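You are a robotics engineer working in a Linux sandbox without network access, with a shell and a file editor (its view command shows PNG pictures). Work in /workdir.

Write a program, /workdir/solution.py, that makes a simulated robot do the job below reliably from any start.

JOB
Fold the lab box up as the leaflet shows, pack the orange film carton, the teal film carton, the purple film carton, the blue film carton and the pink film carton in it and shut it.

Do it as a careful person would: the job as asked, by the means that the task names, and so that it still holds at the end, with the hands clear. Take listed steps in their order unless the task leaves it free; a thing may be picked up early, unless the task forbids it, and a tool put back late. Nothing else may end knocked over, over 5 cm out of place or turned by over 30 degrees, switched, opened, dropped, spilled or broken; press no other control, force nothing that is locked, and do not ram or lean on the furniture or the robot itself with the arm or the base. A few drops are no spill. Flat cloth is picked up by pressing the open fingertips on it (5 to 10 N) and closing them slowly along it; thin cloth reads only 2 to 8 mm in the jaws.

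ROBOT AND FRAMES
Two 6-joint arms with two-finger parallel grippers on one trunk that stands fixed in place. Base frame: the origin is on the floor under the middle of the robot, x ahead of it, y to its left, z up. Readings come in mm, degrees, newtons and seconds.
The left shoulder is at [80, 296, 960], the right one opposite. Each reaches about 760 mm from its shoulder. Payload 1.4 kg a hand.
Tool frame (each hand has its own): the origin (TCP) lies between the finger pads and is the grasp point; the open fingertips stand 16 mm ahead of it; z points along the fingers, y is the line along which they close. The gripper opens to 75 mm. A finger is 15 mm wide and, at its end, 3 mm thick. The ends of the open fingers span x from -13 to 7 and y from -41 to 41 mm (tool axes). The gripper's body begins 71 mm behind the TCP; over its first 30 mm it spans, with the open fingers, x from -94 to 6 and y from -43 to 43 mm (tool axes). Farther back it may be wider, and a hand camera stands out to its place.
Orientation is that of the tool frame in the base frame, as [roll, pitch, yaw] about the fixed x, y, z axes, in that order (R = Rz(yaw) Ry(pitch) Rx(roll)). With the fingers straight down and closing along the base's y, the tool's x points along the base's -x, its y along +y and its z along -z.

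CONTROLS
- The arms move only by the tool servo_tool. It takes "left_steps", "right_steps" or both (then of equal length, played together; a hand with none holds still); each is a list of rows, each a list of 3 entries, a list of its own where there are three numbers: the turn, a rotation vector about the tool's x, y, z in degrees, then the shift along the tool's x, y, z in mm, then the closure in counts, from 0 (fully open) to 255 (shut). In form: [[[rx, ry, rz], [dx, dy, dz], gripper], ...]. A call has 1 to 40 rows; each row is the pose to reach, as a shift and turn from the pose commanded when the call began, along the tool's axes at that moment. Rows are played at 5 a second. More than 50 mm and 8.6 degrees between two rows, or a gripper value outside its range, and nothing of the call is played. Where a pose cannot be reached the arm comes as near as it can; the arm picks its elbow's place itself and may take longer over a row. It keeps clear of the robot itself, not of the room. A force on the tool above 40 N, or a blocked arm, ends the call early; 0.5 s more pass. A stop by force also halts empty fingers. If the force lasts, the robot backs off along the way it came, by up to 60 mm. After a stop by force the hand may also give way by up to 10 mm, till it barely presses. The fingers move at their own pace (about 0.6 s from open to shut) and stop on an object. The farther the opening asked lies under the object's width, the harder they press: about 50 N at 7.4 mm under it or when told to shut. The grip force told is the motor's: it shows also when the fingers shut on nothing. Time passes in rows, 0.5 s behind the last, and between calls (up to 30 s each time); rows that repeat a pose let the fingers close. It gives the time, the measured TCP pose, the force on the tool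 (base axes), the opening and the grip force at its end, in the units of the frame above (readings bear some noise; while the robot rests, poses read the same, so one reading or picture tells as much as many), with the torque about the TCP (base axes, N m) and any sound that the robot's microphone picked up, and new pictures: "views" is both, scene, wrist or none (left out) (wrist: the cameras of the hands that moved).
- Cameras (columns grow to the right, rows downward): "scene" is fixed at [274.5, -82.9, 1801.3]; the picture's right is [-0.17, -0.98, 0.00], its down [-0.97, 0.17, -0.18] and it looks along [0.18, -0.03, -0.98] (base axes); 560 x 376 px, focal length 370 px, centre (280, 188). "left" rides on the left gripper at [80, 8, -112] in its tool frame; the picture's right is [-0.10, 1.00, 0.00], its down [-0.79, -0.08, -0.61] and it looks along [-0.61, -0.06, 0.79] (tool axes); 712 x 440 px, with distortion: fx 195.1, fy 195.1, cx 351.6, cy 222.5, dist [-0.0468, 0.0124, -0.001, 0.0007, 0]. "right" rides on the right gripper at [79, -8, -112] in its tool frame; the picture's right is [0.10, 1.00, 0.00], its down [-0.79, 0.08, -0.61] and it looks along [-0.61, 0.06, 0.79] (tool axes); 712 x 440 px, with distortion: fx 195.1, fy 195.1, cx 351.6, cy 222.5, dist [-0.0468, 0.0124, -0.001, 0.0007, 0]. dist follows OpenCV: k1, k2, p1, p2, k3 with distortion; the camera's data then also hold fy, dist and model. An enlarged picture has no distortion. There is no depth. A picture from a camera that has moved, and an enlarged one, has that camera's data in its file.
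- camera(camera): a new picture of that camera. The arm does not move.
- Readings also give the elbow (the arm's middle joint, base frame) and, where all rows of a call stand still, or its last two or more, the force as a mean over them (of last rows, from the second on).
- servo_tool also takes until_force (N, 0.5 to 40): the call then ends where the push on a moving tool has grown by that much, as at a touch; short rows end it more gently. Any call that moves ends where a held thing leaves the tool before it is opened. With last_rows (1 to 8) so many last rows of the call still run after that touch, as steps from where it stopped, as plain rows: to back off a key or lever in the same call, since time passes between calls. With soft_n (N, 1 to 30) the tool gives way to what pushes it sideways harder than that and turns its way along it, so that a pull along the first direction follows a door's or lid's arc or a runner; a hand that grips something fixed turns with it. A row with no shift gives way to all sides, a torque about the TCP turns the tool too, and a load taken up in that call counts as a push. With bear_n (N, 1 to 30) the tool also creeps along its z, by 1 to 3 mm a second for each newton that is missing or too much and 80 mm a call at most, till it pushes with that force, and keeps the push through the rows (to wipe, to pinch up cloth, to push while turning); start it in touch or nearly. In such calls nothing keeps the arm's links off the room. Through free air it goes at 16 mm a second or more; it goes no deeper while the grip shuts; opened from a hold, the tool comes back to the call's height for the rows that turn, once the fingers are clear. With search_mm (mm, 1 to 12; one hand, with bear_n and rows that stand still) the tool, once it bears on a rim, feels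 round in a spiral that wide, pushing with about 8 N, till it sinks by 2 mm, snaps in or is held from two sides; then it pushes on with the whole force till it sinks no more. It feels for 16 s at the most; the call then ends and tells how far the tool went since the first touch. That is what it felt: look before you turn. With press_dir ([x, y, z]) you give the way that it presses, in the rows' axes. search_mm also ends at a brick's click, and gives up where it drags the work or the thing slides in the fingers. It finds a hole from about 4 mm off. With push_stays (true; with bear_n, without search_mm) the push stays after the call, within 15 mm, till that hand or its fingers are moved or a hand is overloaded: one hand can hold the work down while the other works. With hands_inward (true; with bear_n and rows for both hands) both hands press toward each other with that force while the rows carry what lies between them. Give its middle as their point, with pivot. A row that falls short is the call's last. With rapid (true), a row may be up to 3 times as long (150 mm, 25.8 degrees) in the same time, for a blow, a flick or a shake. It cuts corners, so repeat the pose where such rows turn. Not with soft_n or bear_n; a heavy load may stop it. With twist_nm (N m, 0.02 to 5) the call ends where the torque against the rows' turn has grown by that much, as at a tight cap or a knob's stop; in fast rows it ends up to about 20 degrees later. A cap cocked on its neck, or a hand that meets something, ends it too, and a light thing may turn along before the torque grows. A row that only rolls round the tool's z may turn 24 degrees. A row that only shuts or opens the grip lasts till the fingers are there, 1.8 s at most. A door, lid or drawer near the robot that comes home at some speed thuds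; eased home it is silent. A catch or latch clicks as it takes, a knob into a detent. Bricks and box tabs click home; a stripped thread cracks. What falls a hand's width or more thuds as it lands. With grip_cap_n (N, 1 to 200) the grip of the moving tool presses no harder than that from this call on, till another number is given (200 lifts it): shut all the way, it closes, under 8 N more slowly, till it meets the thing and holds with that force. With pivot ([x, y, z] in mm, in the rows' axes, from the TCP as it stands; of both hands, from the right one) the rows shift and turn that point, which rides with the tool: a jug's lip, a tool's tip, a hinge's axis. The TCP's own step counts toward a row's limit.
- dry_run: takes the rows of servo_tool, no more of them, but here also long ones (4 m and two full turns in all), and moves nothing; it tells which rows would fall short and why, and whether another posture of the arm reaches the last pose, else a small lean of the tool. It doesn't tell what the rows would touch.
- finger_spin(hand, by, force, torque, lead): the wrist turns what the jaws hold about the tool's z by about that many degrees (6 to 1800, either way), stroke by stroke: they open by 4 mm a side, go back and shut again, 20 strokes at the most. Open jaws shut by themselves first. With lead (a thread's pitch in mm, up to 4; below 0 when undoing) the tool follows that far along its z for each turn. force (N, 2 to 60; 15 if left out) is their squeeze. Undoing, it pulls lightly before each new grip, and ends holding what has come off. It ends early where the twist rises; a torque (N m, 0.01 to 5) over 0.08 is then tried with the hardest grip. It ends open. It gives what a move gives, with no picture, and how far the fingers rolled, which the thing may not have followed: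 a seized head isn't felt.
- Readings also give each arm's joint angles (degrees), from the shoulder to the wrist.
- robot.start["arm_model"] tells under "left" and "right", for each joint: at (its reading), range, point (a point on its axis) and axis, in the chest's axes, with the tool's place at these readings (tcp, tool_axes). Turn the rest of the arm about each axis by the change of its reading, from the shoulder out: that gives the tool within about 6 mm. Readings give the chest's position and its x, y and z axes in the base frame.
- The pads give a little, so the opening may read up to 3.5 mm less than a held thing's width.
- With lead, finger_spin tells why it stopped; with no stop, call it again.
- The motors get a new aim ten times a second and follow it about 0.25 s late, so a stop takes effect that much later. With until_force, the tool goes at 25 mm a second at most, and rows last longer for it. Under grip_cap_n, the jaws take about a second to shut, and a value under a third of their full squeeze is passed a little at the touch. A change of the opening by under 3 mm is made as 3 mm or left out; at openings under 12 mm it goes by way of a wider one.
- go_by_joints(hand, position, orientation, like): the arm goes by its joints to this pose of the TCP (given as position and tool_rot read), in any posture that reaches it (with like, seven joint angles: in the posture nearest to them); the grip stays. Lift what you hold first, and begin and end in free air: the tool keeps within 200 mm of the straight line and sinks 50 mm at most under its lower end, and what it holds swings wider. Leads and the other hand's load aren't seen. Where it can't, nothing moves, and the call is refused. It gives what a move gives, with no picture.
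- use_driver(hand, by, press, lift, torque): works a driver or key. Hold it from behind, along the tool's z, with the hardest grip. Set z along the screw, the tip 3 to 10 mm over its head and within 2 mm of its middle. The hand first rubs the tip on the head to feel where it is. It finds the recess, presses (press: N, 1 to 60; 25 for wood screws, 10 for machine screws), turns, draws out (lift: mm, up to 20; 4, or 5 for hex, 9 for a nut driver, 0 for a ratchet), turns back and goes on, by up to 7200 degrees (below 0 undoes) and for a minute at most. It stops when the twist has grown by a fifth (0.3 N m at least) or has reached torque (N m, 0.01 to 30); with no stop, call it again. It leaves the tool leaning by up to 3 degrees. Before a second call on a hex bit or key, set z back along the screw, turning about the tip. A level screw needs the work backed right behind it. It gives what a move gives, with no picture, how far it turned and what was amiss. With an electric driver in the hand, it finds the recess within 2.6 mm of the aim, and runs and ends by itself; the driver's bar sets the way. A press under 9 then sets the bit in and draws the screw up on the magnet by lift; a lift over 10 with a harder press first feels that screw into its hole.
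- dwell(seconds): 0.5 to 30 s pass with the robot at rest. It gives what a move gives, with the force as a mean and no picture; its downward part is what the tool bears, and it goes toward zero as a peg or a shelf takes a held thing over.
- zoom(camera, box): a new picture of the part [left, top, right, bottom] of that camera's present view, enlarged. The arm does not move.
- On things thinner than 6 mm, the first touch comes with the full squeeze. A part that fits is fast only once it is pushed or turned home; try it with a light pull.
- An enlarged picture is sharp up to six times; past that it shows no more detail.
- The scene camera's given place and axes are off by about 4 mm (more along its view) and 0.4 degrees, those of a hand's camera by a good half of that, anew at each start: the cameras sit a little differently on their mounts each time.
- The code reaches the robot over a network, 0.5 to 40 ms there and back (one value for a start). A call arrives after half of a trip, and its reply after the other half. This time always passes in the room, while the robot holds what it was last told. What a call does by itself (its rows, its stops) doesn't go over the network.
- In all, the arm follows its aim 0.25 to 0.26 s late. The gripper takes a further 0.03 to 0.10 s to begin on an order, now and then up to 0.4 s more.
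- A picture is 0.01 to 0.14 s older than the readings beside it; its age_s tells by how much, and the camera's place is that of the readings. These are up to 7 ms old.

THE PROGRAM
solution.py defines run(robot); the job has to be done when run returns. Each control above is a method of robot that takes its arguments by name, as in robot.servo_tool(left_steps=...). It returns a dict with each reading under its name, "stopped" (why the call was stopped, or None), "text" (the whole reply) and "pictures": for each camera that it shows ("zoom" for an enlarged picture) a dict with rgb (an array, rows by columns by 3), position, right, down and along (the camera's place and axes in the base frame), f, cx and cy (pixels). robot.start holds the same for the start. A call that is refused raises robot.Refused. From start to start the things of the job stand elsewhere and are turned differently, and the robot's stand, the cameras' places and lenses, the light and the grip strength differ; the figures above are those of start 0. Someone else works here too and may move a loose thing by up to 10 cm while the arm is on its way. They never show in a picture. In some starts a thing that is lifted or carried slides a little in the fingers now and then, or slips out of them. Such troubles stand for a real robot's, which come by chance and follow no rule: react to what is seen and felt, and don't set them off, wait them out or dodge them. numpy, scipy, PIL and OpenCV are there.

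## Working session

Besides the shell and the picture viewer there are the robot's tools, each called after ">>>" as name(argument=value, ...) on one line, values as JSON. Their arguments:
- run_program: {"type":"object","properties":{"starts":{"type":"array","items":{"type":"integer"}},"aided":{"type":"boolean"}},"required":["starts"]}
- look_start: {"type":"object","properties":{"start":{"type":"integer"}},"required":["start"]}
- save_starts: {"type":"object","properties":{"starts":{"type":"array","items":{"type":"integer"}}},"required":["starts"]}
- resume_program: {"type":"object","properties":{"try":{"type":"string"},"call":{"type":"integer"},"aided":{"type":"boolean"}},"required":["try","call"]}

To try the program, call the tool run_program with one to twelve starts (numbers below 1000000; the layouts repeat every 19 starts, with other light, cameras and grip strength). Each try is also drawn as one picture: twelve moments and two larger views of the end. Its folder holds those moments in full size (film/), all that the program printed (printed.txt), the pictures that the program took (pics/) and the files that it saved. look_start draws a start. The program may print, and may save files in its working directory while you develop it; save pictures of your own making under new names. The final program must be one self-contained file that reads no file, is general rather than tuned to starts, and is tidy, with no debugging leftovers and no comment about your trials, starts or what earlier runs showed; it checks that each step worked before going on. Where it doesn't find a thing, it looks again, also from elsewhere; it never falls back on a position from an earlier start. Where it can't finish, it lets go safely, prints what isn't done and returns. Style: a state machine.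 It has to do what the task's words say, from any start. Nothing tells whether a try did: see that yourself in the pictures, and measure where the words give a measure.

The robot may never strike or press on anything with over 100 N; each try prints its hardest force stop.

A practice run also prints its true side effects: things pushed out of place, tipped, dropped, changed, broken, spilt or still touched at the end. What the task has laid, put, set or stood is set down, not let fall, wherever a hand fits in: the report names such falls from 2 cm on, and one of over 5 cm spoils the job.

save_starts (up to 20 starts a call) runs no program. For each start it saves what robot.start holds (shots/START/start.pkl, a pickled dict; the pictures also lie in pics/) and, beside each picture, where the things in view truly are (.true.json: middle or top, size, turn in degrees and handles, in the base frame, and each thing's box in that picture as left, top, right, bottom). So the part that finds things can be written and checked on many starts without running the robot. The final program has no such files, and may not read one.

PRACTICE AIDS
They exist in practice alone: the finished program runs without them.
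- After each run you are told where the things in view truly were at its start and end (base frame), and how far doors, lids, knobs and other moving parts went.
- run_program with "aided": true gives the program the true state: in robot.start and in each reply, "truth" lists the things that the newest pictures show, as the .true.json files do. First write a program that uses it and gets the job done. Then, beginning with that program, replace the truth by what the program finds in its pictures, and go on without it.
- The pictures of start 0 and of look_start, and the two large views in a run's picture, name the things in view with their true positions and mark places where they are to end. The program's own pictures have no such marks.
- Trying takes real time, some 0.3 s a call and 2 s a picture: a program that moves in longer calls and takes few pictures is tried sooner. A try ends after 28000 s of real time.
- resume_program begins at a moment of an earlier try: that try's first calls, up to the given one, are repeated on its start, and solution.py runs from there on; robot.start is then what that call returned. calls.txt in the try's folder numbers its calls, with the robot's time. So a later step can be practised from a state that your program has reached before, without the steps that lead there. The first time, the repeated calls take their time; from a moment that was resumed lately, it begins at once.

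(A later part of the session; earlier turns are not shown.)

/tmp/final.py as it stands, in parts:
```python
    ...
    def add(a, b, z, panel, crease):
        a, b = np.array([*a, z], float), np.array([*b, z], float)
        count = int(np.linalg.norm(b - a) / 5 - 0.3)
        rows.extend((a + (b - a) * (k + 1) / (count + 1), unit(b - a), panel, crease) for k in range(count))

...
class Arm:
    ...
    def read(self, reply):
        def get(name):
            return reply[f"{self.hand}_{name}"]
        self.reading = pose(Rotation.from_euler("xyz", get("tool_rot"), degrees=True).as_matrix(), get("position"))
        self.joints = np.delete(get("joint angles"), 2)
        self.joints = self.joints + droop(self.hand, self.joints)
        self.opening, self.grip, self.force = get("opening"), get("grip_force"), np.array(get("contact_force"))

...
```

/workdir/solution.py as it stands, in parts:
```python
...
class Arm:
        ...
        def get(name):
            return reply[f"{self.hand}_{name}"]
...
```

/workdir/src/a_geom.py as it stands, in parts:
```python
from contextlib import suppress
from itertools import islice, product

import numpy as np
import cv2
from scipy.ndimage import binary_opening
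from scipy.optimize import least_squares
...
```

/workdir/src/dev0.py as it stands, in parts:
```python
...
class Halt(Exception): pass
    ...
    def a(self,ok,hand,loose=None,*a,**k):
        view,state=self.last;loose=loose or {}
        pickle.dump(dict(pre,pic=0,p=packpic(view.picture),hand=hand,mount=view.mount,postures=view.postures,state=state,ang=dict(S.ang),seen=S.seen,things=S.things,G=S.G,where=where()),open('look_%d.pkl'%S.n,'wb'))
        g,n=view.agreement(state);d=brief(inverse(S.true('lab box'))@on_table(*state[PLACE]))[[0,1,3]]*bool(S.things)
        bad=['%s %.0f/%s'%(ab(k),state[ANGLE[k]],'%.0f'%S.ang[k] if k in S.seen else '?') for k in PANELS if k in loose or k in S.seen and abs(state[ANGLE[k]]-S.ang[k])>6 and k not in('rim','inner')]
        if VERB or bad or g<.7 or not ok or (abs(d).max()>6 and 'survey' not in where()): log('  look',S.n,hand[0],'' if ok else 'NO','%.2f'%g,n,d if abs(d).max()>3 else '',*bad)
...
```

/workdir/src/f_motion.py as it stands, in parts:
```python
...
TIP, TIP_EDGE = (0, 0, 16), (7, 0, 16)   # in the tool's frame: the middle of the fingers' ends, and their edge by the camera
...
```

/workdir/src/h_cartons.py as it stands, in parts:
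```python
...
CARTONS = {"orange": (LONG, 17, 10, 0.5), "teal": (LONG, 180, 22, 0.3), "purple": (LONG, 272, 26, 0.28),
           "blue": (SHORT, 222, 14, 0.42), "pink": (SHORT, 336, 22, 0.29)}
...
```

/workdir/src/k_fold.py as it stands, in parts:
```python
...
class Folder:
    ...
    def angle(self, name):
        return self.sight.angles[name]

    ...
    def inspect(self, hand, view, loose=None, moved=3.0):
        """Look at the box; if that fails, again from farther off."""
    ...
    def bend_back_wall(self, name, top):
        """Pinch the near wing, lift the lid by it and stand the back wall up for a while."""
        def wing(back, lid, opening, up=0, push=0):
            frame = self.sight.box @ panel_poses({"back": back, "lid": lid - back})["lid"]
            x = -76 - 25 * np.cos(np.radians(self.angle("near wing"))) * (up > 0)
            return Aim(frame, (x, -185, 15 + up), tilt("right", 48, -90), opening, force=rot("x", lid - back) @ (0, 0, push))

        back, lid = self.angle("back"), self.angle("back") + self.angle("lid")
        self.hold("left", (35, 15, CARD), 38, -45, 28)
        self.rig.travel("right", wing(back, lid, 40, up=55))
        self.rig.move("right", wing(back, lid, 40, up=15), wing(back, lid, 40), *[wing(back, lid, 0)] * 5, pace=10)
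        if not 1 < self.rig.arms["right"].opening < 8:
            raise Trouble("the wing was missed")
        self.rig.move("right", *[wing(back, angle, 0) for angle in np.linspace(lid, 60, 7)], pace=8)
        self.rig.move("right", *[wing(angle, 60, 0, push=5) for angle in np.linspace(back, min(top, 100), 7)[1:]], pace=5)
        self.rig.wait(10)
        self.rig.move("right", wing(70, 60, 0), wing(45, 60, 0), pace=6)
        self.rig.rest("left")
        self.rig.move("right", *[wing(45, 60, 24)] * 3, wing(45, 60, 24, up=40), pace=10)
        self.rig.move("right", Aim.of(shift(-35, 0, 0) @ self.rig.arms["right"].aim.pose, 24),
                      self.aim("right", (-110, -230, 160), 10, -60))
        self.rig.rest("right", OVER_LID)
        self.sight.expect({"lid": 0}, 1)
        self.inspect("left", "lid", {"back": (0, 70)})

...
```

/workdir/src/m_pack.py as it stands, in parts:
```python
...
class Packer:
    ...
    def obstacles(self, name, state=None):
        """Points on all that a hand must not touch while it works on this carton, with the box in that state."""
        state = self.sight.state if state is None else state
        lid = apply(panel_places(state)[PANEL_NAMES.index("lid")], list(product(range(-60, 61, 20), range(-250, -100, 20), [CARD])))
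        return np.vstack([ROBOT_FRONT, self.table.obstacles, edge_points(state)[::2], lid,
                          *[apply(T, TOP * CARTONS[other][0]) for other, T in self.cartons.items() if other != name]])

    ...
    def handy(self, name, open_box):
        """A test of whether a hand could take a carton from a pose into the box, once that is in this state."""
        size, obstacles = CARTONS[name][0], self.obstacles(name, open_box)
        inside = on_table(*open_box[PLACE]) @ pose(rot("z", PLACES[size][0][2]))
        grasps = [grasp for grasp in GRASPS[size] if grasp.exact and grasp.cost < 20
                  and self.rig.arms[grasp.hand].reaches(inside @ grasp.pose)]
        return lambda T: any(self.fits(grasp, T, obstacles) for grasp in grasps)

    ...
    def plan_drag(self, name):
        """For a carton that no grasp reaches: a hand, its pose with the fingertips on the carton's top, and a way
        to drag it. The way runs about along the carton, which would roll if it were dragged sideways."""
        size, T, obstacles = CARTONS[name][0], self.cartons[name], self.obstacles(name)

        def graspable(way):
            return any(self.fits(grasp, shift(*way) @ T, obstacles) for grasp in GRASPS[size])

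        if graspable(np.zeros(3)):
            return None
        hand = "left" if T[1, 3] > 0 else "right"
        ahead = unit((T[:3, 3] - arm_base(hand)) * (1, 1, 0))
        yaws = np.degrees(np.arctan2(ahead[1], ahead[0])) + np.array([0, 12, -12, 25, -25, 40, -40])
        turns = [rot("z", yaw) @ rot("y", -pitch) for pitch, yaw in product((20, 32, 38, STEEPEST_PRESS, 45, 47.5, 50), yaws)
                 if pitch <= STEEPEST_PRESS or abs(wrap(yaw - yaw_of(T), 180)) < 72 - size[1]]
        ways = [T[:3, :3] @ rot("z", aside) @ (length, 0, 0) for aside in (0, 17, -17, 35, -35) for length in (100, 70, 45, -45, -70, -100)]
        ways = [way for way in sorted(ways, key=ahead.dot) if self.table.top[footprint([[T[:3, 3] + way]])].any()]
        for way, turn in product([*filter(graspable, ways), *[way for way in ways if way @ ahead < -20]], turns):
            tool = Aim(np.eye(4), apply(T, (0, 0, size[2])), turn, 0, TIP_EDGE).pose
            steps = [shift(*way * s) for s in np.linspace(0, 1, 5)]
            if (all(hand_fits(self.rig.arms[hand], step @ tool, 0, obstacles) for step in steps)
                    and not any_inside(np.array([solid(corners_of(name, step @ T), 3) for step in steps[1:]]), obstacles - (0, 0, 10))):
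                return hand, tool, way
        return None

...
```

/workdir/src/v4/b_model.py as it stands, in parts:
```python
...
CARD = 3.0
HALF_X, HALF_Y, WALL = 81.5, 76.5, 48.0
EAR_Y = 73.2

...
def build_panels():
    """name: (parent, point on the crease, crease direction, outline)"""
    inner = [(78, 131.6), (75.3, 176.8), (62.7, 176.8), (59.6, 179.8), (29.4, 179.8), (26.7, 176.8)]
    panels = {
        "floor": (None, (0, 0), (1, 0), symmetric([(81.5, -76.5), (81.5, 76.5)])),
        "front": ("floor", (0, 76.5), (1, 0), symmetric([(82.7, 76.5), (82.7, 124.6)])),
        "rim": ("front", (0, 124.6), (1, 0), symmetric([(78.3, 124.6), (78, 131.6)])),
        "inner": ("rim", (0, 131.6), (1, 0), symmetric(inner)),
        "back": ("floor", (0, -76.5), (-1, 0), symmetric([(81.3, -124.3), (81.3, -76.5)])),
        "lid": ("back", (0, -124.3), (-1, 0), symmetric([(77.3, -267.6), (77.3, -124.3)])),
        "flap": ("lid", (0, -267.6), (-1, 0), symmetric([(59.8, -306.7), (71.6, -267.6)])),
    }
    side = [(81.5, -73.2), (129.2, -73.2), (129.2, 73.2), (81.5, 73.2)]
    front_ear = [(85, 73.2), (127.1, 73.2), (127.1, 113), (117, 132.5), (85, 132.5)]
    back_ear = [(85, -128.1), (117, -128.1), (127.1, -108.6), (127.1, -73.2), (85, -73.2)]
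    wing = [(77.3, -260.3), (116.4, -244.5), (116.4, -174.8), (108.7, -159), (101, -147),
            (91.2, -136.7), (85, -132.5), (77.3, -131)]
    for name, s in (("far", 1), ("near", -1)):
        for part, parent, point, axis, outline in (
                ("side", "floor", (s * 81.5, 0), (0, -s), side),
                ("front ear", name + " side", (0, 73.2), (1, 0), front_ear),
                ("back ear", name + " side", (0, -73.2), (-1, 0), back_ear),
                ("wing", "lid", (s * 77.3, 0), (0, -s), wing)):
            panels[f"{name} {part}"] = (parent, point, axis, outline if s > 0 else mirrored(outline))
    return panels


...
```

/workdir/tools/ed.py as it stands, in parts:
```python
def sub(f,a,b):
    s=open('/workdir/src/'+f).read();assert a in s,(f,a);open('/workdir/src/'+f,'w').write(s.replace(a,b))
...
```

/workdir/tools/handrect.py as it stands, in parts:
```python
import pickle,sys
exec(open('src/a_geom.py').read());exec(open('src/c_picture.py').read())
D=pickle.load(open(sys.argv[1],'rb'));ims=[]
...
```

```bash
cd /workdir && cat src/[a-z]_*.py > /tmp/final.py && python3 - <<'E'
import ast,re,collections
s=open('/tmp/final.py').read();t=ast.parse(s)
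names=collections.Counter(re.findall(r'\w+',s))
defs=set()
for n in ast.walk(t):
    if isinstance(n,(ast.FunctionDef,ast.ClassDef)): defs.add(n.name)
    if isinstance(n,ast.Name) and isinstance(n.ctx,ast.Store): defs.add(n.id)
    if isinstance(n,ast.Attribute) and isinstance(n.ctx,ast.Store): defs.add(n.attr)
    if isinstance(n,ast.alias): defs.add(n.asname or n.name)
print('unused',[d for d in defs if names[d]==1])
for f in ast.walk(t):
    if isinstance(f,ast.FunctionDef):
        used={n.id for n in ast.walk(f) if isinstance(n,ast.Name) and isinstance(n.ctx,ast.Load)}
        st={n.id for n in ast.walk(f) if isinstance(n,ast.Name) and isinstance(n.ctx,ast.Store)}|{a.arg for a in f.args.args}
        u=st-used-{'_','self'}
        if u: print(f.name,u)
L=s.split('\n');print(len(L),collections.Counter(len(l)//10*10 for l in L if len(l)>=110))
E
python3 -m pyflakes /tmp/final.py 2>&1 | head -3; which black yapf autopep8
```

```text
unused ['WALL', 'HALF_Y']
bend_back_wall {'name'}
1896 Counter({110: 76, 120: 37, 130: 13, 140: 3, 150: 2})
python3.13: No module named pyflakeswhich: no black in (/usr/local/sbin:/usr/local/bin:/usr/sbin:/usr/bin:/sbin:/bin)
which: no yapf in (/usr/local/sbin:/usr/local/bin:/usr/sbin:/usr/bin:/sbin:/bin)
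which: no autopep8 in (/usr/local/sbin:/usr/local/bin:/usr/sbin:/usr/bin:/sbin:/bin)
```

```bash
cd /workdir && cat > tools/wrap.py <<'E'
# wraps lines over 120 columns in src/[a-z]_*.py at the shallowest break inside brackets
import glob,ast,tokenize,io
W=120
def once(s,skip):
    L=s.split('\n');stack=[];c={};prev=None
    for t in tokenize.generate_tokens(io.StringIO(s).readline):
        r,col=t.start
        if stack and prev and prev.end[0]==r and len(L[r-1])>W and t.type not in(tokenize.COMMENT,tokenize.NL) and col<=W and col>stack[-1]+12:
            k={'for':0,'if':.2,'else':.2,'or':.1,'and':.1,'+':.8,'-':.9,'@':.9,'&':.8,'|':.8}.get(t.string) if prev.string!=',' else .5
            if k is not None and prev.string not in '([{': c.setdefault(r,[]).append((len(stack)+k+3*(stack[-1]+len(L[r-1])-col>W),abs(col-(stack[-1]+len(L[r-1])-col)-15),col,stack[-1]))
        if t.type==tokenize.OP and t.string in '([{': stack.append(col+1)
        if t.type==tokenize.OP and t.string in ')]}': stack.pop()
        prev=t
    for r in sorted(c):
        if '   # ' in L[r-1]: continue
        _,_,col,ind=min(c[r]);l=L[r-1];L[r-1]=l[:col].rstrip()+'\n'+' '*ind+l[col:];return '\n'.join(L)
for f in sorted(glob.glob('/workdir/src/[a-z]_*.py')):
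    s0=s=open(f).read()
    while (n:=once(s,0)): s=n
    assert ast.dump(ast.parse(s))==ast.dump(ast.parse(s0));open(f,'w').write(s)
    for l in s.split('\n'):
        if len(l)>W: print(f[13:],l)
E
cp -r src /tmp/src_bak; python3 - <<'E'
exec(open('/workdir/tools/ed.py').read())
sub('b_model.py','HALF_X, HALF_Y, WALL = 81.5, 76.5, 48.0\nEAR_Y = 73.2','SIDE_X, EAR_Y = 81.5, 73.2   # where the creases of the sides and of the ears run')
sub('k_fold.py','HALF_X','SIDE_X')
sub('b_model.py','(s * 81.5, 0), (0, -s), side','(s * SIDE_X, 0), (0, -s), side')
sub('b_model.py','(0, 73.2), (1, 0), front_ear','(0, EAR_Y), (1, 0), front_ear')
sub('b_model.py','(0, -73.2), (-1, 0), back_ear','(0, -EAR_Y), (-1, 0), back_ear')
sub('k_fold.py','''back, lid = self.angle("back"), self.angle("back") + self.angle("lid")''','''back, lid = self.angle(name), self.angle(name) + self.angle("lid")''')
sub('k_fold.py','''self.inspect("left", "lid", {"back": (0, 70)})''','''self.inspect("left", "lid", {name: (0, 70)})''')
sub('a_geom.py','''from contextlib import suppress
from itertools import islice, product

import numpy as np
import cv2
''','''"""Folds the lab box from its flat blank, packs the five film cartons in it and shuts it.

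A model of the box is fitted to the hand cameras' pictures. It gives the box's place, the angle of
each crease and the errors of both arms. The state machine, Job, is at the end of the file.
Lengths are in mm, angles in degrees and forces in N.
"""

from contextlib import suppress
from itertools import islice, product

import cv2
import numpy as np
''')
E
python3 tools/wrap.py; diff -r /tmp/src_bak src | grep -c '^>' ; cat src/[a-z]_*.py > solution.py; python3 -m py_compile solution.py; cp solution.py /workdir/view/final_v1.py; python3 tools/dry.py full 3 2>&1 | cut -c1-150 | head
```

```text
f_motion.py TIP, TIP_EDGE = (0, 0, 16), (7, 0, 16)   # in the tool's frame: the middle of the fingers' ends, and their edge by the camera
g_sight.py         """An earlier fit of the box at rest, with the arm's errors changed so that the box lies where it is now known to."""
h_cartons.py     """The best likeness and numbers for a pose placed(numbers), sought from each guess. The stiffness draws them to zero."""
h_cartons.py     """Likeness and pose for each patch, taken as that carton lying on the table. The camera's height may be a little off."""
k_fold.py         """Pinch the panel, which rests at `angle`, and roll over the inner tip, so that the outer one lifts the edge."""
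k_fold.py     # For each panel that is laid over: the place along the crease, the right hand's lean, yaw and pitch, and its last push.
k_fold.py         """A crease keeps about two thirds of its fold: bend(name, top) ever farther till it rests at `least` or more."""
m_pack.py         size, T, obstacles, handy = CARTONS[name][0], self.cartons[name], self.obstacles(name), self.handy(name, open_box)
m_pack.py         table = tip_height(arm.pose, grasp.opening) + 1   # where the readings put the table that the fingertips now touch
101
3 te:l0 bl:r0 or:l28 DRAG pi[  -2. -100.] or:l0 te:l0 pu:r0 bl:r0 pi:r42 pi:r15 TROUBLE None 22s
     fold_ears>hold>travel>_play {'BOX': 1}
     crease_lid>carry>inspect>travel>_play {'BOX': 1}
     pack>pack>pick>approach>travel>_play {'BOX': 1}
[(-360, 245, 293), (-320, 245, 293), (-240, 233, 471), (-200, 226, 486), (-160, 230, 502), (-120, 217, 489), (-80, 219, 492), (-40, 312, 538), (0, 232
```

```bash
cd /workdir && python3 - <<'E'
exec(open('/workdir/tools/ed.py').read())
sub('f_motion.py',"TIP, TIP_EDGE = (0, 0, 16), (7, 0, 16)   # in the tool's frame: the middle of the fingers' ends, and their edge by the camera","TIP, TIP_EDGE = (0, 0, 16), (7, 0, 16)   # on the tool: the middle of the fingers' ends, and their edge by the camera")
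sub('g_sight.py',"with the arm's errors changed so that the box lies where it is now known to.","with the arm's errors changed to agree with the box's known place.")
sub('h_cartons.py',"The best likeness and numbers for a pose placed(numbers), sought from each guess. The stiffness draws them to zero.","Likeness and numbers of the best pose placed(numbers). The stiffness draws the numbers to zero.")
sub('h_cartons.py',"Likeness and pose for each patch, taken as that carton lying on the table. The camera's height may be a little off.","Likeness and pose for each patch, taken as that carton on the table. The camera's height may be a little off.")
sub('k_fold.py',"and roll over the inner tip, so that the outer one lifts the edge.","and roll over the inner tip: the outer one lifts the edge.")
sub('k_fold.py',"# For each panel that is laid over: the place along the crease, the right hand's lean, yaw and pitch, and its last push.","# For each panel that is laid over: the place along the crease, the hand's lean, yaw and pitch, and its last push.")
sub('k_fold.py',"ever farther till it rests at `least` or more.","ever farther till it rests at `least`.")
sub('m_pack.py',"size, T, obstacles, handy = CARTONS[name][0], self.cartons[name], self.obstacles(name), self.handy(name, open_box)","size, T, obstacles = CARTONS[name][0], self.cartons[name], self.obstacles(name)\n        handy = self.handy(name, open_box)")
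sub('m_pack.py',"# where the readings put the table that the fingertips now touch","# where the readings put the table under the fingertips")
E
python3 tools/wrap.py; cat src/[a-z]_*.py > solution.py; python3 -m py_compile solution.py; cp solution.py view/final_v1.py
```

```text
(no output)
```

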